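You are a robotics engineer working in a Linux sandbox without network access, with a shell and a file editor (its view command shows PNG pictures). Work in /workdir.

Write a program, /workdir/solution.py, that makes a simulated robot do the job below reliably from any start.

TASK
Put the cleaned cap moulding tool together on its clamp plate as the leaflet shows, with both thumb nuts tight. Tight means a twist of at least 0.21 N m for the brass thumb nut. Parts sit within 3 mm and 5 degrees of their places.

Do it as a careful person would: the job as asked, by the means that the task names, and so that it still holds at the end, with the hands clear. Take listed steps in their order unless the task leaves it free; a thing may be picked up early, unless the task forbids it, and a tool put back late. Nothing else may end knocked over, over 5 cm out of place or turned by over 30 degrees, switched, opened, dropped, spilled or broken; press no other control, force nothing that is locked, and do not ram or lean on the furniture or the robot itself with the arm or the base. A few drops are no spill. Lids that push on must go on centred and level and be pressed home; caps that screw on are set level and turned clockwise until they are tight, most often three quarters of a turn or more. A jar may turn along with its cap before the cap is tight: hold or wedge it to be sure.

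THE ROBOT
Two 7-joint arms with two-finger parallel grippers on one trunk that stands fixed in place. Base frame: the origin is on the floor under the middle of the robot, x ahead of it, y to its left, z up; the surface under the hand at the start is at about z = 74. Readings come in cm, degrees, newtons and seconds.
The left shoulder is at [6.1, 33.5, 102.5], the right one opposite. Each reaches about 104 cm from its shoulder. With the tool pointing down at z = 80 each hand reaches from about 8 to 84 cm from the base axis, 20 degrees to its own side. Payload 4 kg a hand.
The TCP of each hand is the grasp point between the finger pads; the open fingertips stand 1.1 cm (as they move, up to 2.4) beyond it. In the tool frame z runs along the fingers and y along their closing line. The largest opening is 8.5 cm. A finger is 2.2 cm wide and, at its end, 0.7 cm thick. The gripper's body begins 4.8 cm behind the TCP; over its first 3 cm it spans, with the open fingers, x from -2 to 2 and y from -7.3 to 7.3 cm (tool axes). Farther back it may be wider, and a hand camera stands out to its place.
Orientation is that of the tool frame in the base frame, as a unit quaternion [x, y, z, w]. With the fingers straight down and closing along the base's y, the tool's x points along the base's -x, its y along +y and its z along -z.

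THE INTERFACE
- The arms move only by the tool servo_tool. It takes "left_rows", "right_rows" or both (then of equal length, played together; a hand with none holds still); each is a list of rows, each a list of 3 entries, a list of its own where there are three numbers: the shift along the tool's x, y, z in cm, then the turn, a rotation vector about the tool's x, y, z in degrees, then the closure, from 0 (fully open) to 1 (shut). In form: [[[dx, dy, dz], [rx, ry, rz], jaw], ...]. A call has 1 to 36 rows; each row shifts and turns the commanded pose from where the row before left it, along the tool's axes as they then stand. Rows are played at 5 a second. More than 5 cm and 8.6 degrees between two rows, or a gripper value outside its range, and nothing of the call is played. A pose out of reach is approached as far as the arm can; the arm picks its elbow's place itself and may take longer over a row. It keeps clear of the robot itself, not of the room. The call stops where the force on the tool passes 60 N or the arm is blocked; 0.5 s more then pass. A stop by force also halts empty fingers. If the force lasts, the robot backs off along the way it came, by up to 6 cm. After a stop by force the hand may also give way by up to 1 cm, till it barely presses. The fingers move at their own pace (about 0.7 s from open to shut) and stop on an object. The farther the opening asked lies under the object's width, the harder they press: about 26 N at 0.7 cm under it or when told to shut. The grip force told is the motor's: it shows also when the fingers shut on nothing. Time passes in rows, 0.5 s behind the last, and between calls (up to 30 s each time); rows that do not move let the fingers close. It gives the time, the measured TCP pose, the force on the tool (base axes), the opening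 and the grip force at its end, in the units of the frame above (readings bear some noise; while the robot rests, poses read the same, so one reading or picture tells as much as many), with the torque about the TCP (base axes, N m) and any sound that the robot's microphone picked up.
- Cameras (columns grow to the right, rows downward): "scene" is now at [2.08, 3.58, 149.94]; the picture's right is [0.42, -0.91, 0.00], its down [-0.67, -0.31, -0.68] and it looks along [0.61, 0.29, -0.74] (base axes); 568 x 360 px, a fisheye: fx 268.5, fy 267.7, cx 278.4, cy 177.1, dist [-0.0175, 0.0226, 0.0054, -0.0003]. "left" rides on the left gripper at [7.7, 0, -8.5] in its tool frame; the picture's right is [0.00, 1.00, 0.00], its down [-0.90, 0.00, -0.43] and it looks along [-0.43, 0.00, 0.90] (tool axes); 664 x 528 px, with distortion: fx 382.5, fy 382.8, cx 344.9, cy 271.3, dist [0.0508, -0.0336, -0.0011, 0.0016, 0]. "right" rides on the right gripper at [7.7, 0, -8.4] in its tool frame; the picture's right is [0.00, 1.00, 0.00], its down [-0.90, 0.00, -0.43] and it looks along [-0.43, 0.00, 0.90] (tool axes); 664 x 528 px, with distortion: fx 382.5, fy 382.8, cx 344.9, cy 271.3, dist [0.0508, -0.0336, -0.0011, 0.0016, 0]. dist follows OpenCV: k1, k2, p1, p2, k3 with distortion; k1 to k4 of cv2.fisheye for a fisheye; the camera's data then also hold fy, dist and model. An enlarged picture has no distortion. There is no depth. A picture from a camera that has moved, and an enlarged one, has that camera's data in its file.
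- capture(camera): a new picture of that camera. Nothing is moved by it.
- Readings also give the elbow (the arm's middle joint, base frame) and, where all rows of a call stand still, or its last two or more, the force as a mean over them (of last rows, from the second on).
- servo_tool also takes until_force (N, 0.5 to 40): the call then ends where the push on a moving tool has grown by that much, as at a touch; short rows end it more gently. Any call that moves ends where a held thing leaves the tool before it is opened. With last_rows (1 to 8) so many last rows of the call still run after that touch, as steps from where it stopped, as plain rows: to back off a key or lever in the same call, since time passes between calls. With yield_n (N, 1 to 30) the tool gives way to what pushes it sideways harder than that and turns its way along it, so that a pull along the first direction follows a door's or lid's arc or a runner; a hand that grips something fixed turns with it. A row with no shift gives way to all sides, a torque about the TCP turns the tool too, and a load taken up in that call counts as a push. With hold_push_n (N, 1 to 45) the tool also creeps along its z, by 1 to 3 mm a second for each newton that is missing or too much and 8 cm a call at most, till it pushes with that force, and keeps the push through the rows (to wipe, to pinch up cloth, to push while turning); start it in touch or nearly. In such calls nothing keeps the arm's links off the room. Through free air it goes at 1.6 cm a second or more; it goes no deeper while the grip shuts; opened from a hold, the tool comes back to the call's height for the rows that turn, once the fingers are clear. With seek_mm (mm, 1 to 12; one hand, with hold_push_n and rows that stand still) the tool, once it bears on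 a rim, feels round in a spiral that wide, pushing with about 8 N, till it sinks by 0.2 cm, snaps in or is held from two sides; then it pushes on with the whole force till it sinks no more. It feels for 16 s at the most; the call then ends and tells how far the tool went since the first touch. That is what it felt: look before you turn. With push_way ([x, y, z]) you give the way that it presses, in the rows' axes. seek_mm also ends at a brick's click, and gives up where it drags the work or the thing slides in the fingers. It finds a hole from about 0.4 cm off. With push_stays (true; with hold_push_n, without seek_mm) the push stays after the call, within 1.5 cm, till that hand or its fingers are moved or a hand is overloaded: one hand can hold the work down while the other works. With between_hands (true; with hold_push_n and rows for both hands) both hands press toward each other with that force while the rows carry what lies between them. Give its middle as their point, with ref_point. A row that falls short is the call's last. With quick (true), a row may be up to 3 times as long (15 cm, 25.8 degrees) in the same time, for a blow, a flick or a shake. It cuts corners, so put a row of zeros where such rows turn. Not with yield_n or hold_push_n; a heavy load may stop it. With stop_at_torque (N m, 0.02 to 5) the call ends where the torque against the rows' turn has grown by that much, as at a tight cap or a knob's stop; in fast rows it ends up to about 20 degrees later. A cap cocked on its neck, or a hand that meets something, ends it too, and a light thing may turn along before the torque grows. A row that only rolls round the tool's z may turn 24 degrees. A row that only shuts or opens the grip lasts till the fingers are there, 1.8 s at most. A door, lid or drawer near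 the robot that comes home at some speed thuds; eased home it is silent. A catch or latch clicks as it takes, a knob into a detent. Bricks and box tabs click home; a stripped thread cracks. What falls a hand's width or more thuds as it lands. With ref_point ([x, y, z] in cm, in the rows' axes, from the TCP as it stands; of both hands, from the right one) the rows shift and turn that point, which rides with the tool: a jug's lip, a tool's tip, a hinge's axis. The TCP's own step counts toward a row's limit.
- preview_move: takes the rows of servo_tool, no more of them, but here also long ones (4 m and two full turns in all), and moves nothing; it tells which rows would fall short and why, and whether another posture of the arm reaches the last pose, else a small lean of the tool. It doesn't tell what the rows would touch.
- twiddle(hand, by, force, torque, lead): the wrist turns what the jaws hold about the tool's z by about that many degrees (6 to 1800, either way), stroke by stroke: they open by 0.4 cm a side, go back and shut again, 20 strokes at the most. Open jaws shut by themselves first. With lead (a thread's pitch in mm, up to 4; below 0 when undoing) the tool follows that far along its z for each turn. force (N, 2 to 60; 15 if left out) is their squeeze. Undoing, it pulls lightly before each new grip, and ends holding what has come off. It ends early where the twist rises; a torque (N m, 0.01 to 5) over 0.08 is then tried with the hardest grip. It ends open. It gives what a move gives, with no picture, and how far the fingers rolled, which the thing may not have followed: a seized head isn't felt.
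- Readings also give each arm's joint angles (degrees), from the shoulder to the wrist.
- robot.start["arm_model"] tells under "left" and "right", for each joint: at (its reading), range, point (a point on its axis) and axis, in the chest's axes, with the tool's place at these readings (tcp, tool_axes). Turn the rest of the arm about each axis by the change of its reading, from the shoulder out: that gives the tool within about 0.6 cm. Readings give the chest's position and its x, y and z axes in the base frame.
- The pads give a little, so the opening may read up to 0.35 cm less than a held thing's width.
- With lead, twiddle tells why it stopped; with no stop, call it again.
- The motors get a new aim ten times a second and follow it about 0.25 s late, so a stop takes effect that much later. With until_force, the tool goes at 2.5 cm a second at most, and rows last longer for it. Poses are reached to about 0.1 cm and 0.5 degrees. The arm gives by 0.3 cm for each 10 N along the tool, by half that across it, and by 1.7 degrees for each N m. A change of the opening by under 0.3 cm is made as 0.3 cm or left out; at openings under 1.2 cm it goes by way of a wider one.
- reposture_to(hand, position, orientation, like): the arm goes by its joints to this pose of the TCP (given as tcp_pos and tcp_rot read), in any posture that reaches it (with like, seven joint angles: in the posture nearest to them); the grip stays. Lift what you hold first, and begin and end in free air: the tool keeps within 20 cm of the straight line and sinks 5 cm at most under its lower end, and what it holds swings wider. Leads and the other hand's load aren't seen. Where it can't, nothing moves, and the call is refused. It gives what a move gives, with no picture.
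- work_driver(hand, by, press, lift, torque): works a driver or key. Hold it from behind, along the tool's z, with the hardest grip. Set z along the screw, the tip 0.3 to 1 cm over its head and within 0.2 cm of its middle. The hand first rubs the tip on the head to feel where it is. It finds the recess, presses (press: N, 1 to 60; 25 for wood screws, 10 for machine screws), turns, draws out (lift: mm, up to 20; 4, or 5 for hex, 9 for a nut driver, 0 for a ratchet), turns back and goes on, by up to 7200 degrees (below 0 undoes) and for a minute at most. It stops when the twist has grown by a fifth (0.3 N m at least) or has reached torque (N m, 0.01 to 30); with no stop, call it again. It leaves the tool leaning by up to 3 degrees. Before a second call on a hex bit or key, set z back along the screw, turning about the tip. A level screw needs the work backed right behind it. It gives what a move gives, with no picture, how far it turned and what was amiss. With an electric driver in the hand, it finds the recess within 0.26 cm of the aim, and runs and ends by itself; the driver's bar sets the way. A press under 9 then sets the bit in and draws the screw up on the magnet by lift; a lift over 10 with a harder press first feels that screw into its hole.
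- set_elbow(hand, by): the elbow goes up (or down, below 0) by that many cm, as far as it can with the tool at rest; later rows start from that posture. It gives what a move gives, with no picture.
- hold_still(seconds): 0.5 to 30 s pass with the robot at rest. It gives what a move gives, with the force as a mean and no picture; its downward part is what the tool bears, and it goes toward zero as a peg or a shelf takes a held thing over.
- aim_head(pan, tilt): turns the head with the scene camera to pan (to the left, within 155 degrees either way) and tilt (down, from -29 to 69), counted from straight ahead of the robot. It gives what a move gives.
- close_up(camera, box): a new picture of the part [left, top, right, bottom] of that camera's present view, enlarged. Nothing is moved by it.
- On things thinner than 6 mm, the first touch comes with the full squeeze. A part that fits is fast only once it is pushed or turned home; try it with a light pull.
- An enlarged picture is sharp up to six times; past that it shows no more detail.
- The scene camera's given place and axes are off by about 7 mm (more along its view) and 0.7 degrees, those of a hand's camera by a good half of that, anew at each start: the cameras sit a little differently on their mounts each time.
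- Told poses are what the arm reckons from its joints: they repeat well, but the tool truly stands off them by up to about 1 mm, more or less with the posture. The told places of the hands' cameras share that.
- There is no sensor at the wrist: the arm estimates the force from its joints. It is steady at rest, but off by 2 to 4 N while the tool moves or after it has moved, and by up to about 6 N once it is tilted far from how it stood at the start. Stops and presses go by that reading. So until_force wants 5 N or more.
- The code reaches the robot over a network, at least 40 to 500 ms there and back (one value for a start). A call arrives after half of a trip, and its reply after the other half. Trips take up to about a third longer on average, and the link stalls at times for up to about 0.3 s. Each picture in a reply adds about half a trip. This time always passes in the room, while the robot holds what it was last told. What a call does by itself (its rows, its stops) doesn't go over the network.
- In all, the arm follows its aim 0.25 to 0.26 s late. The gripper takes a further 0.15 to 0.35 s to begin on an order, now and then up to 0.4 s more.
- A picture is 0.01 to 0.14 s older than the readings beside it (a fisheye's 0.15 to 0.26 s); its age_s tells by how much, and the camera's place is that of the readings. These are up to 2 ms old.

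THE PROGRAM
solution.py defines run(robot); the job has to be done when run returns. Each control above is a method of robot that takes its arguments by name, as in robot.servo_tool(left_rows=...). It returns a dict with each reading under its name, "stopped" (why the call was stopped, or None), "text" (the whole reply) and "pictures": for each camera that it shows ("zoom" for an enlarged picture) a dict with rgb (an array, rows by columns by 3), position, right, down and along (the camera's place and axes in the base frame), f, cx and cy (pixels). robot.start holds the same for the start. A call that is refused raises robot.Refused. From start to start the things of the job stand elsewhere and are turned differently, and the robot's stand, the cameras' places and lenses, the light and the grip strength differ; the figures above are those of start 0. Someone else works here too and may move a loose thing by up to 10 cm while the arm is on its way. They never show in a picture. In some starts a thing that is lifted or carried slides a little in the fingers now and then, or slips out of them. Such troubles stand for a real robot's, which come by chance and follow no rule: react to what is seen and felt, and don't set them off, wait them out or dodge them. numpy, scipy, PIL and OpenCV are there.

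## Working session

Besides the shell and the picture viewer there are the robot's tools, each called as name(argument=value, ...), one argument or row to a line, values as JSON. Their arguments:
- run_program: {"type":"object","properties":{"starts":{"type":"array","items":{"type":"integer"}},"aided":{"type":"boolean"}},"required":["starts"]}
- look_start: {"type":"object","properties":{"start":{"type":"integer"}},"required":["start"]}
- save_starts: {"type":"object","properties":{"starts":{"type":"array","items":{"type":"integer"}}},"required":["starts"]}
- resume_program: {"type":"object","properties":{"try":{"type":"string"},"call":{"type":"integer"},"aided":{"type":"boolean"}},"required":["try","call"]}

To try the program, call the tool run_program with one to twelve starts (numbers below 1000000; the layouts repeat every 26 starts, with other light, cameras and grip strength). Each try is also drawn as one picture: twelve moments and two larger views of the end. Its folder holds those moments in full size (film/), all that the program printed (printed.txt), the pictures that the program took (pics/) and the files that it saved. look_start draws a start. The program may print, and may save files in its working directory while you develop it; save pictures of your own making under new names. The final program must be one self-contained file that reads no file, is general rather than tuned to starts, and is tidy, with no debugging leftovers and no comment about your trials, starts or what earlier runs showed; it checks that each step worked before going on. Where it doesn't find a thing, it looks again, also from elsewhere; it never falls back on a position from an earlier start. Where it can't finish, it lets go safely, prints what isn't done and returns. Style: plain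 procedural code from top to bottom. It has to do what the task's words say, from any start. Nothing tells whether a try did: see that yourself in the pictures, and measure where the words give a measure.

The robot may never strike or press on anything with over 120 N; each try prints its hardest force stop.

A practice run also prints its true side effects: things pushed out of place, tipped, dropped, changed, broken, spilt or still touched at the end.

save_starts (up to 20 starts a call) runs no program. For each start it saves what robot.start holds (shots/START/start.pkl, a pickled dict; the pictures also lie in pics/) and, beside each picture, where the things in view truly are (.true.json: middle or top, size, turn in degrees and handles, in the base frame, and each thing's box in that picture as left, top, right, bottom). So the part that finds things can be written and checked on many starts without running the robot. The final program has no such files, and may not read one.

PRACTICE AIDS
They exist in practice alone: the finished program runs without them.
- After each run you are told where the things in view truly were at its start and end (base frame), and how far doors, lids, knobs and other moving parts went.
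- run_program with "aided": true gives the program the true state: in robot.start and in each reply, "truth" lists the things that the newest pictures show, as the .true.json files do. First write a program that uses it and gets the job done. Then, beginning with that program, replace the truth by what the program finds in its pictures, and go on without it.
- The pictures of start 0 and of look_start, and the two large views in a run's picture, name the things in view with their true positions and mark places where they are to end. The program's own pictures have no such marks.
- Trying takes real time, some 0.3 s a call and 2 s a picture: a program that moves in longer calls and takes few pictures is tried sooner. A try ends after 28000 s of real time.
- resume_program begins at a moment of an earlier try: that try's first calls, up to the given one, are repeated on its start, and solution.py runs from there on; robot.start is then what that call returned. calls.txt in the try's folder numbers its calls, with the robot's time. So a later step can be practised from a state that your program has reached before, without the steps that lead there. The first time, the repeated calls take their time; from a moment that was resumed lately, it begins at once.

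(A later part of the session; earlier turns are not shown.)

```bash
cd /workdir; cat src/f_job.py
```

```text
# --------------------------------------------------------- looking for parts

PLATES = ("retainer plate", "cavity plate", "ejector plate", "core plate", "clamp plate")
SMALL = ("riser block", "locating ring", "cavity insert", "thumb nut", "stripper ring",
         "return spring", "core insert", "sprue bush", "pin holder", "bush holder", "ejector pin")
COUNTS = {name: len(seats) for name, seats, _, _ in STEPS} | {"pin holder": 2, "bush holder": 1}


def sweep(job, hand, places, height, points=None):
    """Views almost straight down from above these places, enlarged around the points if given."""
    take_turn(job, hand)
    set_gap(job, hand, FULL_GAP)
    views = []
    for x, y in places:
        camera = hand_pose((x, y, job.table + height), (90 * hand.side, 15, 0))
        hover(job, hand, camera @ pose(-CAMERA))
        views.append(look(job, hand, points))
    return views


def sweep_bench(job, near=54, far=70, offset=0):
    """Views of the whole bench, each hand taking its own half."""
    views = []
    for hand in job.hands:
        across = [hand.side * (y + offset) for y in (44, 29, 14, -1)]
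        places = [(near, y) for y in across] + [(far, y) for y in across[::-1]]
        views += sweep(job, hand, places, 31)
    return views


def survey(job):
    """Calibrate the hand cameras and find the clamp plate, the parts and what stands around."""
    views = sweep_bench(job)
    for hand in job.hands:
        own = [view for view in views if view.hand is hand]
        hand.white = mat_tint(own)
        align_on_fingers(hand, own)
    job.mat, job.bench = find_mat(views, job.table), find_bench(views, job.table)
    plates = []
    for name in PLATES:
        plates += find(job, views, name, 1, plates)
    if not plates or plates[-1].name != "clamp plate":
        views += sweep_bench(job, 47, 63, 7)
        plates += find(job, views, "clamp plate", 1, plates)
    if not plates or plates[-1].name != "clamp plate":
        raise Trouble("the clamp plate was not found")
    calibrate(job.hands, views, plates)
    clamp = plates.pop()
    job.table = job.mat.at[2, 3] = clamp.at[2, 3] - job.mat.shape.height
    job.assembly = [clamp] + [thing(name, clamp.at @ pose(place)) for name, place in POSTS]
    job.loose, job.around = plates, find_leaflet(job, views) + find_cloth(job, views)
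    job.around += [rib for plate in plates for rib in ribs_under(job, plate)]
    for name in SMALL:
        found = find(job, views, name, COUNTS[name], known(job))
        (job.around if is_holder(SHAPES[name]) else job.loose).extend(found)


def places_around(job, point):
    """The hand on that point's side, and places from which its camera sees all round the point."""
    x, y = np.clip(point[0], 40, 68), np.clip(point[1], -52, 52)
    hand = max(job.hands, key=lambda hand: hand.side * y - 4 * hand.parked)
    return hand, [(x + dx, y + dy * hand.side) for dx, dy in ((-7, 9), (3, 9), (3, -3), (-7, -3))]


def off_seat(job, seat, point):
    """How far that point is from the seat's axis."""
    return np.linalg.norm((carry(job.assembly[0].at, seat[:3, 3]) - point)[:2])


def left_at_seat(job, name, seat):
    return name in job.last_seen and off_seat(job, seat, job.last_seen[name]) < 4


def known(job):
    return job.assembly + job.loose + job.around


def inspect(job, name, patch, levels=()):
    """Look closely at a patch from four places; gives the part of that name there, or None."""
    corners = patch[:3, 3] + grid((1, 1, 0), 1) * (SHAPES[name].radius + 1.5)
    views = sweep(job, *places_around(job, patch[:3, 3]), patch[2, 3] - job.table + 22, corners)
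    fits = [match(job, views, name, patch, upright, levels) for upright in (True, False)]
    if fits[1]:
        fits.append(match(job, views, name, pose(middle(fits[1])) @ heading_of(fits[1].at), True, levels))
    fits = [item for item in fits if item and item.score > SEEN and stands_free(item, known(job))]
    return max(fits, key=lambda item: item.merit, default=None)


def guesses(job, views, name):
    """Patches where a missing part may lie: where it matches, else where its colour shows."""
    found = find(job, views, name, 2, known(job))
    return ([pose(middle(item)) @ heading_of(item.at) for item in found]
            + candidates(job, views, name, 2, known(job)))


def search(job, name, seat, entry):
    """Look for a missing part: around where it was last seen, then over the whole bench.

    Gives the part or None. One that was let go near its seat may also be stuck in it askew.
    """
    sweeps = [lambda: sweep_bench(job, 50, 66, 7), lambda: sweep_bench(job, 36, 58, 14)]
    if name in job.last_seen:
        sweeps.insert(0, lambda: sweep(job, *places_around(job, job.last_seen[name]), 27))
    views, tried = [], []
    for number, more in enumerate(sweeps):
        views += more()
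        places = [(patch, ()) for patch in guesses(job, views, name)]
        if number == 1 and left_at_seat(job, name, seat):
            home = job.assembly[0].at @ seat
            levels = home[2, 3] + np.arange(0, min(entry - seat[2, 3], 2) + 0.3, 0.4)
            places.insert(0, (shifted(home, UP * (SHAPES[name].height + 0.5)), levels.tolist()))
        for patch, levels in places:
            if levels or all(np.linalg.norm(patch[:2, 3] - other[:2, 3]) > 1 for other in tried):
                tried.append(patch)
                item = inspect(job, name, patch, levels)
                if item:
                    return item
    return None


# ---------------------------------------------------- measuring from close by


def locate(job, hand, item):
    """Measure where a loose part lies and which way up; tells whether it is still there."""
    holders, others = holders_of(job, item), without(job.assembly + job.loose, item)
    view = look(job, hand, np.vstack([hull(item) + (0.7, 0.7, 0), hull(item) - (0.7, 0.7, 0)]))
    rough, shape, fits = shrunk(view, middle(item)), item.shape, []
    level = abs(item.at[2, 2]) > 0.998
    lean = 0.1 if level else 3
    slack = (0.2, 0.2, 0.02 + lean / 50, lean, lean, 2 if shape.size or not level else 0.01)
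    ways = [item.at]
    if level and shape.tiers and not shape.two_way and not holders:
        ways.append(item.at @ flip(shape))
    for at in ways:
        group = [thing(item.name, at)] + holders
        shift, _ = best_shift([rough], group, grid((0.7, 0.7, 0), 0.06), blockers_in(view, others))
        change, score = refine([view], moved(group, pose(shift)), slack, others)
        fits.append((score, change @ shifted(at, shift)))
    score, item.at = max(fits, key=lambda fit: fit[0])
    return score > SEEN


def measure_held(job, hand, view):
    """Measure how the part sits in the fingers, which leave it free only in their own plane.

    A spring has no level rim to measure by, so it is taken to sit as it was gripped.
    """
    item, tried = hand.held, []
    if item.name == "return spring":
        return
    rough, pads = shrunk(view, middle(item)), hand.tool @ pose(UP * (tip_depth(hand.gap) - 0.5))
    shifts = grid((0.8, 0, 1.1), 0.06) @ hand.tool[:3, :3].T
    for angle in np.arange(-7, 8) * min(4, 12 / item.shape.radius):
        turned = moved([item], pads @ pose(turn=(0, angle, 0)) @ inverse(pads))
        shift, score = best_shift([rough], turned, shifts, blockers_in(view, []))
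        tried.append((score, thing(item.name, shifted(turned[0].at, shift))))
    slid = max(tried, key=lambda both: both[0])[1]
    fits = []
    for guess, loose, handicap in ((item, 1, 0), (slid, 4, 0.1)):
        slack = (0.06 * loose, 0.04, 0.03 * loose, 0.15, 0.5 * loose, 0.2)
        change, score = refine([view], [guess], slack, job.assembly, reach=0.15, frame=hand.tool)
        fits.append((score - handicap, change @ guess.at))
    score, item.at = max(fits, key=lambda fit: fit[0])
    hand.hold = inverse(hand.tool) @ item.at
    if score < 0.2:
        raise Trouble(f"the {item.name} is not seen where it should sit in the fingers")


def measure_assembly(job, view, others, turn):
    """Measure where the assembly stands, as this hand sees it; tells whether it was seen there."""
    rough, fits = shrunk(view, middle(job.assembly[-1])), []
    shift, _ = best_shift([rough], job.assembly, grid((0.5, 0.5, 0), 0.04), blockers_in(view, others))
    for start in (np.eye(4), pose(shift)):
        change, score = refine([view], moved(job.assembly, start),
                               (0.15, 0.15, 0.03, 0.005, 0.005, turn), others, reach=0.15)
        fits.append((score, change @ start))
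    score, change = max(fits, key=lambda fit: fit[0])
    if score > LIKELY:
        job.assembly = moved(job.assembly, change)
    return score > LIKELY


def refind_assembly(job, hand):
    """Look from higher up for the assembly, which has been moved."""
    hover(job, hand, shifted(hand.aim, UP * 8))
    view, clamp, tried = look(job, hand), job.assembly[0].at, []
    blockers = blockers_in(view, [hand.held] if hand.held else [])
    for angle in np.arange(-30, 31, 1.5):
        turned = moved(job.assembly, clamp @ spin(angle) @ inverse(clamp))
        shift, score = best_shift([view], turned, grid((11, 11, 0), 0.15), blockers)
        tried.append((score, moved(turned, pose(shift))))
    score, assembly = max(tried, key=lambda both: both[0])
    change, score = refine([view], assembly, (0.3, 0.3, 0.03, 0.005, 0.005, 1), blockers, 0.3)
    if score < LIKELY:
        raise Trouble("the assembly is not seen where it stood")
    job.assembly = moved(assembly, change)


def view_of_seat(job, hand, item, seat, highest=0.0):
    """A view of a part, also if it stands so much higher, together with what is around its seat."""
    around = carry(job.assembly[0].at @ seat, grid((2.6, 2.6, 0), 2.5))
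    part = [hull(item) + UP * height for height in (-0.5, highest + 0.5)]
    return look(job, hand, np.vstack(part + [around]))


def height_over_seat(job, hand, name, seat, highest=0.0):
    """How high such a part is seen over that seat, up to the highest, or None if none is seen.

    Edges of the assembly that show where the part would hide them count against it.
    """
    item = thing(name, job.assembly[0].at @ seat)
    view = view_of_seat(job, hand, item, seat, highest)
    measure_assembly(job, view, [item], 0.1)
    home, fits = job.assembly[0].at @ seat, []
    for height in np.arange(0, highest + 0.01, 0.15):
        item.at = shifted(home, UP * height)
        change, score = refine([view], [item], (0.02, 0.02, 0.04, 0.2, 0.2, 0.2), job.assembly, 0.12)
        fits.append((score, change @ item.at))
    score, item.at = max(fits, key=lambda fit: fit[0])
    points, tangents = seen_edges(view, job.assembly, blockers_in(view, []))
    behind = hidden(view, points, [item])
    score -= quality([view], [(points[behind], tangents[behind])], np.eye(4)) / 2
    return item.at[2, 3] - home[2, 3] if score > SEEN else None


def check_seat(job, name, seat, highest):
    """Look at a seat from above, if need be from two sides; gives height_over_seat."""
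    point = middle(thing(name, job.assembly[0].at @ seat)) + UP * highest
    hand = places_around(job, point)[0]
    take_turn(job, hand)
    set_gap(job, hand, FULL_GAP)
    for yaw in (90, 135):
        hover(job, hand, hand_pose(point, (yaw * hand.side, 0, 0)) @ pose(-8 * UP))
        height = height_over_seat(job, hand, name, seat, highest)
        if height is not None:
            return height
    return None


# ------------------------------------------------------------ moving the parts


def is_home(name, height):
    """Whether a part so high over its seat counts as in it. A spring falls home along its pin."""
    return height < (0.9 if name == "return spring" else 0.3)


def give_up_place(job, item, reason):
    """Forget where a part lies, so that it is looked for again."""
    job.loose, job.last_seen[item.name] = without(job.loose, item), middle(item)
    raise Trouble(reason)


def descend(job, hand, goal):
    """Bring open fingers down to the goal; tells whether they got there, or all but."""
    for step in (0.4, 0.2):
        glide(job, hand, goal, step, until_force=8)
        if np.linalg.norm(hand.tool[:3, 3] - goal[:3, 3]) < 0.3:
            return True
    return False


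def pick(job, item, move):
    """Take a part up. Its place is measured again from just above it."""
    hand, grip, planned = move.hand, move.grip, item.at
    take_turn(job, hand)
    set_gap(job, hand, grip.width + SPARE)
    hover(job, hand, item.at @ move.source @ grip.at @ pose(-5 * UP))
    if not locate(job, hand, item):
        give_up_place(job, item, f"the {item.name} is no longer where it was")
    if lean_of(inverse(planned) @ item.at) > 12:
        raise Trouble(f"the {item.name} lies otherwise than it seemed from afar")
    goal = item.at @ move.source @ grip.at
    hover(job, hand, goal)
    if not descend(job, hand, goal):
        hand.failed.append(goal)
        give_up_place(job, item, f"the fingers met something beside the {item.name}")
    set_gap(job, hand, 0)
    if not -0.38 < hand.gap - grip.width < 0.15:
        set_gap(job, hand, grip.width + SPARE)
        give_up_place(job, item, f"the fingers missed the {item.name}")
    job.loose = without(job.loose, item)
    hand.held, hand.hold, hand.width = item, inverse(hand.tool) @ item.at @ move.source, grip.width
    # The pads have turned the part square to themselves and drawn it to the middle.
    hand.hold[:3, :3], hand.hold[1, 3] = grip.at[:3, :3].T, inverse(grip.at)[1, 3]
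    item.at = hand.tool @ hand.hold


def release(job, hand):
    """Open the fingers a little, and rise to where the camera sees the part."""
    job.last_seen[hand.held.name], hand.held = middle(hand.held), None
    set_gap(job, hand, hand.width + SPARE)
    hover(job, hand, hand.aim @ pose(-5 * UP))


def set_down(job, hand, goal):
    """Put the held part on the bench. One that does not stand on its foot may roll away."""
    item = hand.held
    hover(job, hand, goal @ inverse(hand.hold))
    glide(job, hand, shifted(goal @ inverse(hand.hold), -0.1 * UP), 0.15, until_force=5)
    release(job, hand)
    if lean_of(goal) < 25:
        item.at = pose(middle(item)) @ heading_of(goal)
        item.at = resting(item, hull(thing(item.name, goal))[:, 2].min())
        job.loose.append(item)


def push_aside(job, item, push):
    """Push a part that has no room for the fingers into the open."""
    hand, way = push.hand, push.shift / np.linalg.norm(push.shift)
    take_turn(job, hand)
    set_gap(job, hand, 0)
    hover(job, hand, push.start)
    if descend(job, hand, push.start):
        glide(job, hand, shifted(push.start, push.shift + way), 0.4, until_force=25)
        item.at = shifted(item.at, (hand.tool - push.start)[:3, 3] - way)
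        glide(job, hand, shifted(hand.aim, -0.5 * way), 0.5)
    else:
        hand.failed.append(push.start)


def let_go(job):
    """Set down what a hand still holds: on a free spot, or else on what is below it."""
    for hand in job.hands:
        if hand.held:
            goal = plan_rest(job, hand)
            if goal is None:
                glide(job, hand, shifted(hand.aim, -20 * UP), 0.3, until_force=6)
                release(job, hand)
            else:
                set_down(job, hand, goal)


def over_seat(job, hand, seat, height):
    """The tool's pose that has the held part so high over its seat."""
    return shifted(job.assembly[0].at @ seat @ inverse(hand.hold), UP * height)


def line_up(job, hand, seat, clear):
    """Measure the held part and its seat in one picture, and bring the part over the seat.

    A plate waits beside the assembly for the picture, so as not to hide it.
    """
    item = hand.held
    for _ in range(3):
        aside = job.assembly[0].at[:3, 1] * 9 * is_plate(item.shape)
        hover(job, hand, shifted(over_seat(job, hand, seat, clear + 1.5), -aside * np.sign(aside[0])))
        view, hold = view_of_seat(job, hand, item, seat), hand.hold
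        measure_held(job, hand, view)
        if not measure_assembly(job, view, [item], 0.4 if item.shape.size else 0.1):
            refind_assembly(job, hand)
        elif lean_of(inverse(hold) @ hand.hold) < 3:
            break
    hover(job, hand, over_seat(job, hand, seat, clear + 1.5))


def lowest_hold(job, hand, seat, clear):
    """The part's pose at which the hand comes down on the assembly; from there it slides home."""
    below = [item for item in job.assembly if item.shape.size or item.name == "pillar"]
    for height in np.arange(0, min(0.85, clear - 0.3), 0.1):
        tool = over_seat(job, hand, seat, height + 0.1)
        if distances(below, carry(tool, hand_points(hand.width)), 1).min() > 0.02:
            room = distances(job.assembly, carry(tool, hand_points(hand.width + SPARE)), 1).min()
            if room > -0.15 and strain(hand, tool).max() < 1.05:
                return shifted(seat, UP * height)
    raise Trouble(f"the {hand.held.name} has slid too far in the fingers")


def height_left(job, hand, seat):
    return hand.tool[2, 3] - over_seat(job, hand, seat, 0)[2, 3]


def press_down(job, hand, seat, step, force):
    """Go straight down until the held part bears."""
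    way = over_seat(job, hand, seat, -0.25)[2, 3] - hand.aim[2, 3]
    glide(job, hand, shifted(hand.aim, UP * way), step, until_force=force)


def lower(job, hand, seat, clear):
    """Lower the held part till it bears, feeling for its guides; tells whether it is home."""
    item = hand.held
    glide(job, hand, over_seat(job, hand, seat, clear + 0.5), 0.5)
    press_down(job, hand, seat, 0.2, 8)
    for seeks_left in (2, 1, 0):
        if not is_home(item.name, height_left(job, hand, seat)):
            press_down(job, hand, seat, 0.12, 10)
        if not is_home(item.name, height_left(job, hand, seat)):
            measure_held(job, hand, view_of_seat(job, hand, item, seat))
        height = height_left(job, hand, seat)
        if is_home(item.name, height):
            return True
        if seeks_left:
            play(job, hand, [hand.aim] * 3, hold_push_n=10, seek_mm=3,
                 push_way=(-hand.tool[2, :3]).tolist())
            hand.aim = hand.tool
        if height_left(job, hand, seat) > height - 0.15:
            break
    return False


def insert(job, hand, seat, entry):
    """Bring the held part into its seat, which is a pose on the clamp plate."""
    for _ in range(2):
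        line_up(job, hand, seat, entry - seat[2, 3])
        lowest = lowest_hold(job, hand, seat, entry - seat[2, 3])
        if lower(job, hand, lowest, entry - lowest[2, 3]):
            return
    hand.failed.append(over_seat(job, hand, seat, 0))
    raise Trouble(f"the {hand.held.name} did not go home")


def twist_taken(job, hand):
    """Grip the nut hard and ease it on clockwise; gives the twist that it takes."""
    twists = []
    for gap, angles in ((0, range(1, 7)), (hand.width + SPARE, [0])):
        set_gap(job, hand, gap)
        play(job, hand, [hand.aim @ spin(angle) for angle in angles])
        readings = [job.robot.hold_still(seconds=0.5) for _ in range(4)]
        twists.append(np.mean([reading[hand.name + "_moment"][2] for reading in readings]))
    return twists[0] - twists[1]


def screw_down(job, hand, seat):
    """Turn the nut that sits on its thread till it takes the torque and is seen down on the plate."""
    job.last_seen["thumb nut"], hand.held = middle(hand.held), None
    for _ in range(8):
        stopped = read(job, job.robot.twiddle(hand=hand.name, by=1800, force=20, lead=NUT_PITCH,
                                              torque=NUT_TORQUE))
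        hand.aim, hand.jaw = hand.tool, 1 - hand.gap / FULL_GAP
        if stopped:
            twist = twist_taken(job, hand)
            hover(job, hand, hand.aim @ pose(-5 * UP))
            height = height_over_seat(job, hand, "thumb nut", seat, 1.8)
            if height is None:
                raise Trouble("the thumb nut is not seen on its stud")
            if is_home("thumb nut", height) and twist > NUT_PROOF:
                print(f"A thumb nut is down and takes a twist of {twist:.2f} N m.")
                return
        place = carry(job.assembly[0].at @ seat, UP * (NUT_TRAVEL + tip_depth(hand.width)))
        descend(job, hand, shifted(hand.aim, place - hand.aim[:3, 3]))
    raise Trouble("the thumb nut did not come tight")


def choose(job, name, seat):
    """The loose parts of that name: first one on the seat, then the one most to the seat's side."""
    frame = inverse(job.assembly[0].at)
    return sorted((item for item in job.loose if item.name == name),
                  key=lambda item: (off_seat(job, seat, middle(item)) > 2,
                                    -seat[0, 3] * carry(frame, middle(item))[0]))


def recover(job, name, seat, entry):
    """Look for a missing part, over its seat if it was last seen there; tells whether it is home."""
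    highest = entry - seat[2, 3]
    height = check_seat(job, name, seat, highest) if left_at_seat(job, name, seat) else None
    if height is None:
        item = search(job, name, seat, entry)
    elif is_home(name, height) and name != "thumb nut":
        return True
    else:
        item = thing(name, shifted(job.assembly[0].at @ seat, UP * height))
    job.loose += [item] if item else []
    return False


def deliver(job, item, move, seat, entry):
    """Pick a part up and fit it; tells whether it is then seen in its seat."""
    hand, turned = move.hand, seat @ heading_of(inverse(job.assembly[0].at) @ move.goal)
    pick(job, item, move)
    if item.name != "thumb nut":
        insert(job, hand, turned, entry)
        release(job, hand)
        return height_over_seat(job, hand, item.name, seat) is not None
    if off_seat(job, seat, middle(item)) > 0.5 or lean_of(item.at) > 4:
        insert(job, hand, shifted(turned, UP * NUT_TRAVEL), entry)
    screw_down(job, hand, seat)
    return True


def advance(job, parts, seat, entry):
    """Take one of these parts to its seat, or else to a handier place; tells if it is home."""
    for item in parts:
        move = plan_move(job, item, seat, entry)
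        if move and move.seats:
            return deliver(job, item, move, seat, entry)
        if move:
            pick(job, item, move)
            set_down(job, move.hand, move.goal)
            return False
    push = plan_push(job, parts[0], seat, entry)
    if push:
        push_aside(job, parts[0], push)
    give_up_place(job, parts[0], f"the {parts[0].name} could not be gripped where it lay")


def fit_part(job, name, seat, entry):
    """Bring one part of that name into its seat, trying again after mishaps."""
    vain_searches = 0
    for _ in range(14):
        try:
            let_go(job)
            missing = sum(item.name == name for item in job.loose + job.assembly) < COUNTS[name]
            home = missing and recover(job, name, seat, entry)
            parts = choose(job, name, seat)
            if home or (parts and advance(job, parts, seat, entry)):
                job.assembly.append(thing(name, job.assembly[0].at @ seat))
                return
            vain_searches += not parts
        except (Trouble, job.robot.Refused) as trouble:
            print(f"Trying again: {trouble}.")
        if vain_searches == 2:
            raise Trouble(f"the {name} was not found")
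    raise Trouble(f"the {name} could not be fitted")


# ------------------------------------------------------------------- the job


def begin(robot):
    """The record of the job: the two hands and what is known of the bench."""
    job = Record(robot=robot, hands=[], table=74.0, mat=None, bench=None, assembly=[], loose=[],
                 around=[], last_seen={})
    for name, side in (("right", -1), ("left", 1)):
        job.hands.append(Record(
            name=name, side=side, shoulder=robot.start["chest position"] + SHOULDER * (1, side, 1),
            lens=robot.start["pictures"][name], mount=np.eye(4), white=None, jaw=0.0, held=None,
            parked=False, failed=[]))
    read(job, robot.start)
    for hand in job.hands:
        hand.aim, hand.eye = hand.tool, inverse(hand.tool) @ told_pose(hand.lens)
    return job


def stand_clear(job):
    """Let go of everything and take both hands away from the work."""
    for _ in range(3):
        try:
            let_go(job)
            for hand in job.hands:
                if not hand.parked:
                    park(job, hand)
            return
        except (Trouble, job.robot.Refused) as trouble:
            print(f"While standing clear: {trouble}.")


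def run(robot):
    job = begin(robot)
    to_do = [(name, pose((x, 0, level)), entry) for name, seats, level, entry in STEPS for x in seats]
    try:
        survey(job)
        while to_do:
            fit_part(job, *to_do[0])
            to_do.pop(0)
        print("The tool is assembled and both thumb nuts are tight.")
    except (Trouble, robot.Refused) as trouble:
        print(f"Stopped: {trouble}. Not fitted: {', '.join(name for name, _, _ in to_do)}.")
    stand_clear(job)
```

resume_program(
  try="018_start13",
  call=130,
)

```text
start 13: the program ran to its end; ended at 613 s after 100 calls; force stops 0; side effects: none; picture: runs/022_start13/film.png
truly, at the start (base frame, cm): ejector plate middle [53.7, 18.5, 76.5], turned -90.0 degrees; retainer plate middle [52.2, -7.0, 76.4], turned -90.0 degrees; core plate middle [63.2, 18.5, 76.8], turned -90.0 degrees; cavity plate middle [73.0, 18.5, 77.0], turned -90.0 degrees; riser block middle [52.2, 5.8, 77.2], turned -90.0 degrees; ejector pin middle [74.0, -29.9, 78.4], turned -90.0 degrees; return spring middle [71.8, -21.0, 76.3], turned -135.0 degrees; core insert middle [74.2, 3.2, 76.2], turned -83.0 degrees; stripper ring middle [67.2, -35.3, 75.6], turned -90.0 degrees; cavity insert middle [62.3, -30.5, 76.2], turned 8.0 degrees; riser block middle [53.9, -21.7, 77.2], turned -1.0 degrees; ejector pin middle [74.0, -40.7, 78.4], turned -90.0 degrees; return spring middle [72.7, -34.8, 76.3], turned 38.0 degrees; core insert middle [55.9, -29.1, 76.2], turned 13.0 degrees; stripper ring middle [67.2, -40.7, 75.6], turned -90.0 degrees; cavity insert middle [81.3, -45.2, 75.0], turned -160.0 degrees
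truly, at the end (base frame, cm): ejector plate middle [57.3, 6.5, 75.7], turned -88.0 degrees; retainer plate middle [54.0, -8.1, 76.4], turned -86.0 degrees; core plate middle [64.6, 18.7, 76.8], turned -85.0 degrees; cavity plate middle [73.0, 18.5, 77.0], turned -90.0 degrees; riser block middle [64.2, 2.0, 78.6], turned -90.0 degrees; core insert middle [74.2, 3.2, 76.2], turned -83.0 degrees; stripper ring middle [67.2, -35.3, 75.6], turned -90.0 degrees; cavity insert middle [62.3, -30.5, 76.2], turned 8.0 degrees; riser block middle [64.2, -16.0, 78.6], turned 91.0 degrees; core insert middle [55.9, -29.1, 76.2], turned 13.0 degrees; stripper ring middle [67.2, -40.7, 75.6], turned -90.0 degrees; locating ring middle [56.8, -34.3, 75.7], turned -35.0 degrees; brass thumb nut middle [50.7, -32.7, 75.9], turned -111.0 degrees; brass thumb nut middle [56.4, -42.5, 75.9], turned 105.0 degrees; blue t-shirt middle [59.4, -57.1, 78.6], its own corners (two of the hem, then the upper outer ends) [[63.6, -47.3, 74.2], [61.8, -50.5, 74.1], [55.4, -47.4, 77.1], [56.8, -47.5, 74.4]], the middle of its top edge [57.2, -62.9, 81.9], 12% lying open; clamp plate middle [64.2, -7.0, 80.6], turned -90.0 degrees
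Trying again: the ejector plate could not be gripped where it lay.
Trying again: the ejector plate could not be gripped where it lay.
Trying again: the ejector plate could not be gripped where it lay.
Trying again: the ejector plate could not be gripped where it lay.
ERR SystemExit('call budget')
```

```bash
cd /workdir; ls runs | tail -3; cat src/e_plan.py
```

```text
020_start10
021_start10
022_start13
# ----------------------------------------------------------- choosing a grip

SPARE = 1.0  # the fingers come and go this much wider than the part
OVERREACH = 0.5  # where there is room, they go this far past a narrow band for a safer hold
TILTS = (-41, 56)  # of the tool about the closing line, within which the hand clears the bench


def contact_length(tool, width, foot, top):
    """The length of a part's axis, between those heights, that lies between the pads."""
    x, _, z = carry(inverse(tool), np.linspace(foot, top, 60)[:, None] * UP).T
    beyond = np.maximum([np.abs(x) - PAD_HALF + PAD_CORNER, z - tip_depth(width) + PAD_CORNER], 0)
    return (top - foot) * np.mean(np.hypot(*beyond) < PAD_CORNER)


@lru_cache
def grips(name):
    """Ways to hold a part: the tool's pose in its frame, the width, the tilt to its axis, a cost.

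    The pads' corners go so deep along a band of the part, and so far past its axis.
    As a last resort, a turned part that lies on its side is taken by its end faces.
    """
    shape, found = SHAPES[name], []
    bands = [(0, 2 * r, foot, top) for r, foot, top in shape.tiers if top - foot > 0.6]
    bands = bands or [(90 * side, shape.size[1 - side], 0, shape.height) for side in (0, 1)]
    tilts = range(-90, 91, 10) if shape.two_way else range(-170, 181, 10)
    for (quarter, width, foot, top), tilt in product(bands, tilts):
        if width + SPARE > FULL_GAP:
            continue
        turned, slant = hand_pose((0, 0, 0), (0, tilt, 0)), min(abs(tilt), 180 - abs(tilt))
        across, along = np.sign(round(turned[0, 2], 3)), (-1 if abs(tilt) <= 90 else 1)
        corners = carry(turned, [(x, 0, tip_depth(width)) for x in (-PAD_HALF, PAD_HALF)])
        start = top if along < 0 else foot
        full = min(top - foot - 0.03, 2 + slant / 40)
        depths = [full - less for less in (0, 0.2, 0.5, 0.9)]
        depths += [full + OVERREACH * times for times in range(1, 2 + slant // 25) if full < 1.2]
        for depth, past in product(depths, (1.5, 0.8, 0.45) if slant > 20 else (1.5,)):
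            x = across * (past - max(across * corners[:, 0]))
            z = start + along * (depth - max(along * corners[:, 2]))
            tool = spin(quarter) @ pose((x, 0, z)) @ turned
            contact = contact_length(tool, width, *sorted((start, start + along * depth)))
            room = distance(thing(name, inverse(tool)), hand_points(width + 0.1)).min()
            if min(contact, contact_length(tool, width, foot, top)) > 0.5 and room > 0:
                found.append(Record(at=tool, width=width, tilt=tilt, slant=slant, contact=contact))
    best = min(1.5, max(grip.contact for grip in found if not grip.tilt))
    for grip in found:
        grip.cost = (grip.slant / 25) ** 2 + 4 * max(0, 1 - grip.contact / best)
    for past in (1.2, 0.8, 0.45) if shape.tiers else ():
        tool = pose(UP * shape.height / 2, (90, 0, 0)) @ pose(UP * (past - tip_depth(shape.height)))
        found.append(Record(at=tool, width=shape.height, tilt=90, contact=past, cost=14 - past))
    return found


def spins(shape, step=15):
    """The turns about its own axis that leave a part looking the same."""
    return [spin(angle) for angle in range(0, 360, 180 if shape.size else step)]


def best_place(hand, grip, places, rise, things, limit):
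    """Among these poses of a part, the one where the hand has most ease and room, with its cost.

    The hand must also reach so much higher, and shuns poses in which it has failed before.
    Gives no pose if all cost more than the limit.
    """
    tools, best = np.array([place for place, _ in places]) @ grip.at, None
    tilt, roll = np.degrees(np.arcsin(np.clip(tools[:, 2, :2].T, -1, 1)))
    worst = np.maximum(strain(hand, tools), strain(hand, shifted(tools, UP * rise)))
    away = np.arccos(np.clip(-hand.side * tools[:, 1, 0], -1, 1))
    costs = np.array([cost for _, cost in places]) + 2 * worst ** 2 + abs(roll) / 4 + away / 7
    for failed in hand.failed:
        costs += 3 * (np.abs(tools - failed) < (0.25, 0.25, 0.25, 1.2)).all(axis=(1, 2))
    able = (tools[:, 2, 2] < 0) & (tilt > TILTS[0]) & (tilt < TILTS[1]) & (abs(roll) < 35) & (worst < 1)
    points = np.vstack([hand_points(grip.width + SPARE), hand_points(grip.width, 4)])
    for number in sorted(np.flatnonzero(able), key=costs.__getitem__):
        if costs[number] >= limit:
            break
        there = carry(tools[number], points)
        if distances(things, there + UP * 0.1, 0.1).min() > 0.03:
            beside = distances(things, there + UP * 0.7, 0.8).min()
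            cost = costs[number] + 5 * (0.8 - beside) ** 2
            if beside > 0.15 and cost < limit:
                best, limit = places[number][0], cost
    return best, limit


def ways_to_take(job, item):
    """How a part can be taken where it lies: hand, grip and the part's turn, the cheapest first."""
    things, turns, ways = without(standing(job), item), spins(item.shape), []
    turns += [flip(item.shape) @ turn for turn in turns if item.shape.two_way]
    for hand, grip in product(job.hands, grips(item.name)):
        source, cost = best_place(hand, grip, [(item.at @ turn, 0) for turn in turns], 5, things, 14)
        if source is not None:
            ways.append(Record(hand=hand, grip=grip, source=inverse(item.at) @ source,
                               cost=cost + grip.cost + 0.2 * hand.parked))
    return sorted(ways, key=lambda way: way.cost)


def plan(job, item, ways, goals, rise, limit):
    """The cheapest of these ways that takes the part to one of the goals (pose and cost), or None."""
    best, things = None, without(standing(job), item)
    for way in ways:
        if way.cost < limit:
            goal, cost = best_place(way.hand, way.grip, goals, rise, things, limit - way.cost)
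            if goal is not None:
                limit = way.cost + cost
                best = Record(hand=way.hand, grip=way.grip, source=way.source, goal=goal,
                              cost=limit, seats=False)
    return best


def plan_seating(job, item, ways, seat, entry):
    """A way to take a part straight to its seat, or None. A nut needs the hand along its axis."""
    heights, guide = [(0, 0)], entry - seat[2, 3]
    if item.name == "thumb nut":
        heights, ways = [(NUT_TRAVEL, 0)], [way for way in ways if not way.grip.tilt]
    elif guide > 1:
        heights.append((OVERREACH, 0.5))
    goals = [(job.assembly[0].at @ shifted(seat, UP * height) @ turn, cost)
             for height, cost in heights for turn in spins(item.shape)]
    return plan(job, item, ways, goals, guide + 2, 10)


def free_spots(job, item):
    """Level places with room for the part and the fingers, those handiest for both hands first."""
    things, spots = without(standing(job)[2:], item), []
    frame = job.assembly[0].at
    outline = body(thing(item.name, np.eye(4)))
    for shift in grid((24, 24, 0), 2.0):
        place = shifted(frame, shift)
        edge = distance(job.mat, np.array([[*place[:2, 3], job.table + 0.6]]))[0]
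        corners = np.abs(carry(inverse(job.mat.at) @ place, outline))[:, :2] - job.mat.shape.half
        inside = cv2.pointPolygonTest(job.bench, place[:2, 3].tolist(), True)
        if corners.max() < -2.5 or (corners.max(1).min() > 3.5 and inside > 7):
            place[2, 3] = job.table + job.mat.shape.height * (edge < 0)
            room = distances(things, carry(place, outline), 5).min()
            if room > 2.5:
                spots.append((np.hypot(place[0, 3] - 48, place[1, 3] / 2) - 3 * room, place))
    return [place for _, place in sorted(spots, key=lambda both: both[0])]


def rests(item, spot, leans):
    """Poses in which a part may be let go at that spot, each with a cost."""
    goals, axes = [], [(0, 1, 0)] + [(1, 0, 0)] * bool(item.shape.size)
    for lean, axis in product(sorted({*leans, *np.negative(leans)}), np.array(axes)):
        tipped = thing(item.name, pose(turn=lean * axis) @ pose(-UP * item.shape.height / 2))
        at = resting(tipped, 0)
        goals += [(spot @ spin(angle) @ at, (lean % 90 and abs(lean)) / 12)
                  for angle in range(0, 360, 180 if is_plate(item.shape) else 45)]
    return goals


def safe_leans(shape):
    """The leans from which a part falls back on its foot."""
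    tipping = np.degrees(np.arctan2(shape.tiers[0][0] if shape.tiers else 0, shape.height / 2))
    return [lean for lean in (0, 10, 20) if lean <= 0.4 * tipping]


def plan_relay(job, item, ways):
    """A way to set a part down in a handier place or the right way up, or None.

    A part that cannot be stood up at once is first laid on its side, pointing to left or right.
    """
    lean = lean_of(item.at)
    spots = [spot for spot in free_spots(job, item)
             if lean > 10 or np.linalg.norm(spot[:2, 3] - item.at[:2, 3]) > 5][:60:10]
    choices = [rests(item, spot, safe_leans(item.shape)) for spot in spots if lean < 120]
    choices += [[goal for goal in rests(item, spot, [90]) if abs(goal[0][1, 2]) > 0.95]
                for spot in spots if lean > 45]
    for goals in choices:
        move = plan(job, item, ways, goals, 4, 45)
        if move:
            return move
    return None


def plan_move(job, item, seat, entry):
    """A way to take a part to its seat, or else to a handier place, or None."""
    ways = ways_to_take(job, item)
    move = plan_seating(job, item, ways, seat, entry)
    if move:
        move.seats = True
    return move or plan_relay(job, item, ways)


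def lanes(job, item):
    """Shifts by which a part can slide over the bench, the short ones into the open first.

    Small loose parts that would be brushed on the way only count against a shift.
    """
    outline, things = body(item) + UP * 0.2, without(standing(job), item)
    firm = [other for other in things if other.shape.size] + job.assembly + job.around
    now, found = min(0, distances(things, outline, 0.1).min()) - 0.05, []
    for length, angle in product((3, 6, 10, 14), range(0, 360, 30)):
        shift = carry(heading_of(item.at) @ spin(angle), (length, 0, 0))
        lane = np.vstack([outline + part * shift for part in np.linspace(0, 1, 3 * length)])
        end = middle(item) + shift
        if (cv2.pointPolygonTest(job.bench, end[:2].tolist(), True) > 6
                and distances(firm, lane, 0.1).min() > now):
            brushes = distances(things, lane, 0.1).min() < now
            room = distances(things[2:], end[None], 7)[0]
            found.append((length / 5 + 2 * brushes - room + end[0] / 10, shift))
    return [shift for _, shift in sorted(found, key=lambda both: both[0])]


def place_behind(job, item, shift):
    """The hand and its pose from which the shut fingers can push a part by that shift, or None."""
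    length, outline = np.linalg.norm(shift), hull(item)
    point = middle(item) + shift / length * (((outline - middle(item)) @ shift).min() / length - 2)
    things = [item] + [other for part in np.linspace(0, 1 + 1 / length, int(length / 1.5) + 1)
                       for other in moved(without(standing(job), item), pose(-part * shift))]
    best, limit, heading = None, 14, np.degrees(np.arctan2(shift[1], shift[0]))
    for hand, tilt in product(job.hands, (0, -20, 20, 40)):
        grip = Record(at=hand_pose((0, 0, 0), (0, tilt, 0)) @ pose(-UP * tip_depth(0)), width=0)
        places = [(pose((*point[:2], outline[:, 2].min() + lift), (0, 0, heading + angle)),
                   abs(tilt) / 10 + lift)
                  for angle in range(0, 360, 90) for lift in np.arange(0.2, 1.3, 0.25)
                  if outline[:, 2].min() + lift < middle(item)[2] + 0.2]
        place, limit = best_place(hand, grip, places, 5, things, limit)
        if place is not None:
            best = Record(hand=hand, start=place @ grip.at, shift=shift)
    return best


def plan_push(job, item, seat, entry):
    """A way to push a part into the open, if possible to where it can be gripped, or None."""
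    start, pushes = item.at, []
    for shift in lanes(job, item):
        push = len(pushes) < 10 and place_behind(job, item, shift)
        if push:
            item.at = shifted(start, shift)
            move, item.at = plan_move(job, item, seat, entry), start
            if move:
                return push
            pushes.append(push)
    return pushes[0] if pushes else None


def plan_rest(job, hand):
    """A pose in which the held part can be set down, as it now sits in the fingers, or None."""
    item, grip = hand.held, Record(at=inverse(hand.hold), width=hand.width)
    spots = free_spots(job, item)[:90:3]
    for leans in (safe_leans(item.shape), [30, 60, 90, 120, 150, 180]):
        for spot in spots:
            goal, _ = best_place(hand, grip, rests(item, spot, leans), 4, standing(job), 99)
            if goal is not None:
                return goal
    return None
```

```bash
cd /workdir; cat dev/build.py; python dev/build.py calls=900; tail -5 solution.py
```

```text
"""build.py [final] [resume=RUN:PART[:SEARCHCALL]] [last=N] [calls=N] [nodraw] [extra=file]"""
import sys,glob,pickle
s=''.join(open(f).read() for f in sorted(glob.glob('/workdir/src/[a-z]_*.py')))
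o=dict((a.split('=')+[True])[:2] for a in sys.argv[1:])
if 'final' not in o:
    R=None
    if 'resume' in o:
        r,k,*c=o['resume'].split(':');R=(r+'*',int(k));f=glob.glob('/workdir/runs/%s/job_%02d.pkl'%R)[0]
        print('resume try',f.split('/')[3],'call',c or pickle.load(open(f,'rb'))[1]);R+=tuple(map(int,c))
    s+='\nRESUME=%r;LAST=%s;DRAW=%s;RES=%s;CALLS=%s\n'%(R,o.get('last',99),'nodraw' not in o,'res' in o,o.get('calls',9999))
    if 'extra' in o: s+=open(o['extra']).read()
    s+=open('/workdir/dev/tail.py').read()
compile(s,'s','exec');open('/workdir/solution.py','w').write(s)
def run(robot):
    try: _run(_Proxy(robot))
    except BaseException as e:
        _log(_tb.format_exc()); print('ERR', repr(e))
    _log('end cpu %.0f' % _tm.process_time())
```

```bash
cd /workdir; for r in runs/016_* runs/015_*; do echo $r $(wc -l < $r/calls.txt); done; cat dev/tail.py | head -120
```

```text
runs/016_start27 437
runs/016_start29 302
runs/016_start7 326
runs/016_start8 325
runs/015_start26 698
runs/015_start28 408
runs/015_start30 414
runs/015_start31 372


# ================= dev tail (never in the final file) =================
import pickle as _pk, time as _tm, traceback as _tb
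_D = Record(n=0, log=open("log.txt", "w", buffering=1), k=0, t=0, views=[], job=None, tag='')
np.set_printoptions(suppress=True, precision=2, linewidth=170)
import builtins
def _log(*a): builtins.print('%4d %6.1f' % (_D.n, _D.t), *a, file=_D.log)
class _Proxy:
    def __init__(s, r): s.r = r; s.start = r.start; s.Refused = r.Refused
    def __getattr__(s, name):
        def f(**k):
            _D.n += 1; _D.calls = getattr(_D, 'calls', 0) + 1
            if _D.calls > CALLS: raise SystemExit('call budget')
            r = getattr(s.r, name)(**k); _D.t = r.get('time', _D.t); _D.reply = r
            if name == 'hold_still': _log('    still Mz', r['left_moment'][2], r['right_moment'][2])
            elif r['stopped'] or name in ('twiddle',) or 'seek_mm' in k or 'hold_push_n' in k:
                h = 'left' if 'left_rows' in k or k.get('hand') == 'left' else 'right'
                _log('   ', name, {a: b for a, b in k.items() if 'rows' not in a and a != 'push_way'}, 'STOP', (r['stopped'] or '')[:90].replace('the force on the tool changed by as much as was asked; the comm','touch'), '| F', r[h + '_ft_force'], 'M', r[h + '_moment'], 'z', r[h + '_tcp_pos'], 'gap', r[h + '_finger_gap'],
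                     '|', ' / '.join(l for l in r['text'].split('\n') if not l.startswith(('left_', 'right_', 'chest', 'head', 'time', 'left joints', 'right joints', 'stopped in')))[:300])
            return r
        return f
def _draw(v, items, blockers, tag):
    im = np.ascontiguousarray(v.rgb.copy())
    for it in items:
        P, _ = seen_edges(v, [it], [b for b in list(items) + list(blockers) if b is not it] + finger_things(v.tool, v.gap))
        for u in project(v, P) if len(P) else []: cv2.circle(im, tuple(np.round(u * 16).astype(int).tolist()), 12, (255, 0, 255), -1, cv2.LINE_AA, 4)
    cv2.putText(im, tag, (4, 16), 0, .55, (255, 0, 0), 2)
    cv2.imwrite('fit_%03d_%s.jpg' % (_D.n, tag.split()[0]), im[..., ::-1], [1, 88])
def _slim(v): return dict(hand=v.hand.name, mount=v.hand.mount, white=v.hand.white, tool=v.tool, gap=v.gap, told=v.told, f=v.f, centre=v.centre, png=cv2.imencode('.webp', v.rgb, [cv2.IMWRITE_WEBP_QUALITY, 95])[1])
_refine = refine
def refine(views, items, slack, blockers=(), reach=0.1, frame=None):
    import sys
    who = sys._getframe(1).f_code.co_name
    change, score = _refine(views, items, slack, blockers, reach, frame)
    if who != 'match':
        c = middle(items[0]); d = carry(change, c) - c; r = turn_of(change); F = views[0].tool[:3, :3]
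        _log('  fit %-16s %-14s q%.2f d(tool)' % (who, items[0].name, score), d @ F, 'r', r @ F, 'px/cm %d' % scale_at(views[0], c))
        _pk.dump(dict(view=_slim(views[0]), items=[(i.name, i.at) for i in items], blockers=[(i.name, i.at) for i in blockers if i.name in SHAPES], slack=slack, change=change, who=who, frame=frame), open('fit_%03d_%s.pkl' % (_D.n, who), 'wb'))
        if DRAW: _draw(views[0], moved(items, change), blockers, '%s %s %.2f' % (who, items[0].name, score))
    return change, score
def _wrap(name, before=None, after=None):
    g = globals()[name]
    def f(*a, **k):
        if before: before(*a, **k)
        r = g(*a, **k)
        if after: after(r, *a, **k)
        return r
    globals()[name] = f
def _co(hand, T): return np.round(coordinates(hand, T), 1)
_wrap('pick', lambda job, item, m: _log('PICK', item.name, middle(item), 'lean %.0f' % lean_of(item.at), m.hand.name, 'cost %.1f k%.1f t%d' % (m.cost, m.grip.contact, m.grip.tilt), _co(m.hand, item.at @ m.source @ m.grip.at)[3:5], '->', _co(m.hand, m.goal @ m.grip.at)),
      lambda r, job, item, m: _log('  gap', m.hand.gap, 'w', m.grip.width, 'hold err', (m.hand.hold @ m.grip.at)[:3, 3], 'elbow', m.hand.elbow, 'J', _D.reply.get(m.hand.name + '_joint angles')))
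_wrap('release', lambda job, hand: _log('  release', hand.held.name, 'in frame', carry(inverse(job.assembly[0].at), hand.held.at[:3, 3]), 'F', hand.force, 'gap', hand.gap))
_wrap('survey', None, lambda r, job: _log('survey', ' '.join('%s(%.0f,%.0f%s)%.2f' % (''.join(w[:2] for w in i.name.split()), *middle(i)[:2], ' L%d' % lean_of(i.at) if lean_of(i.at) > 3 else '', i.merit) for i in job.loose), 'clamp', job.assembly[0].at[:3, 3], turn_of(job.assembly[0].at)))
def _res(r, job, hand, goal, step, **k):
    if RES and not r and step < 1: _log('   res', (hand.tool[:3, 3] - goal[:3, 3]), turn_of(hand.tool @ inverse(goal)), 'F', hand.force)
_wrap('glide', None, _res)
_print = builtins.print
def print(*a, **k):
    if 'file' not in k: _log('PRINT', *a)
    _print(*a, **k)
_wrap('search', lambda job, name, *a: _log('SEARCH', name, job.last_seen.get(name)), lambda r, job, name, *a: _log('  found', r and [(middle(r), round(lean_of(r.at)), round(r.merit, 2))]))
_wrap('plan_push', None, lambda r, job, i, *a: _log('PUSH', i.name, middle(i), r and (r.hand.name, _co(r.hand, r.start), r.shift)))
_wrap('inspect', None, lambda r, job, name, p, *a: _log('  INSPECT', p[:3, 3], r and (middle(r), round(lean_of(r.at)), round(r.score, 2), round(r.merit, 2))))
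_wrap('lowest_hold', None, lambda r, job, hand, seat, c: r[2, 3] > seat[2, 3] and _log('  stand-off', round(r[2, 3] - seat[2, 3], 2)))
_sweep = sweep
def sweep(*a, **k):
    V = _sweep(*a, **k); _pk.dump([_slim(v) for v in V], open('sweep_%03d.pkl' % _D.n, 'wb')); return V
_search = search
def search(job, name, *a):
    robot, job.robot = job.robot, None
    _pk.dump((job, name), open('search_%03d.pkl' % _D.n, 'wb')); job.robot = robot
    return _search(job, name, *a)
_wrap('height_over_seat', None, lambda r, *a: _log('  SEAT', a[2], r))
_wrap('set_down', lambda job, hand, g: _log('SETDOWN', hand.held.name, g[:3, 3], 'lean %.0f' % lean_of(g)))
_wrap('measure_held', lambda job, hand, v: setattr(_D, 'hold', hand.hold), lambda r, job, hand, v: _log('  hold moved', hand.hold[:3, 3] - _D.hold[:3, 3], turn_of(hand.hold @ inverse(_D.hold))))
def _save(job, name, seat, *a):
    _D.k += 1; _log('== part', _D.k, name, seat[0, 3], 'cpu %.0f' % _tm.process_time())
    robot, job.robot = job.robot, None
    _pk.dump((job, _D.n), open('job_%02d.pkl' % _D.k, 'wb')); job.robot = robot
_wrap('fit_part', _save)
_run, _begin, _survey, _fit = run, begin, survey, fit_part
def begin(robot):
    if not RESUME: return _begin(robot)
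    import glob
    if len(RESUME) == 2: job, _D.n = _pk.load(open(glob.glob('/workdir/runs/%s/job_%02d.pkl' % RESUME)[0], 'rb'))
    else: job, _D.n = _pk.load(open(glob.glob('/workdir/runs/%s/search_%03d.pkl' % RESUME[::2])[0], 'rb'))[0], RESUME[2]
    job.robot = robot
    if 'left_tcp_pos' in robot.start: read(job, robot.start)
    for h in job.hands: h.aim = getattr(h, 'aim', h.tool); h.failed = getattr(h, 'failed', [])
    if not isinstance(job.last_seen, dict): job.last_seen = {}
    for i in job.loose + job.assembly: i.shape = SHAPES[i.name]
    return job
def survey(job):
    if not RESUME: _survey(job)
def fit_part(job, name, seat, *a):
    if (RESUME and _D.k + 1 < RESUME[1]) or _D.k >= LAST: _D.k += 1; return True
    return _fit(job, name, seat, *a)
def run(robot):
    try: _run(_Proxy(robot))
    except BaseException as e:
        _log(_tb.format_exc()); print('ERR', repr(e))
    _log('end cpu %.0f' % _tm.process_time())
```

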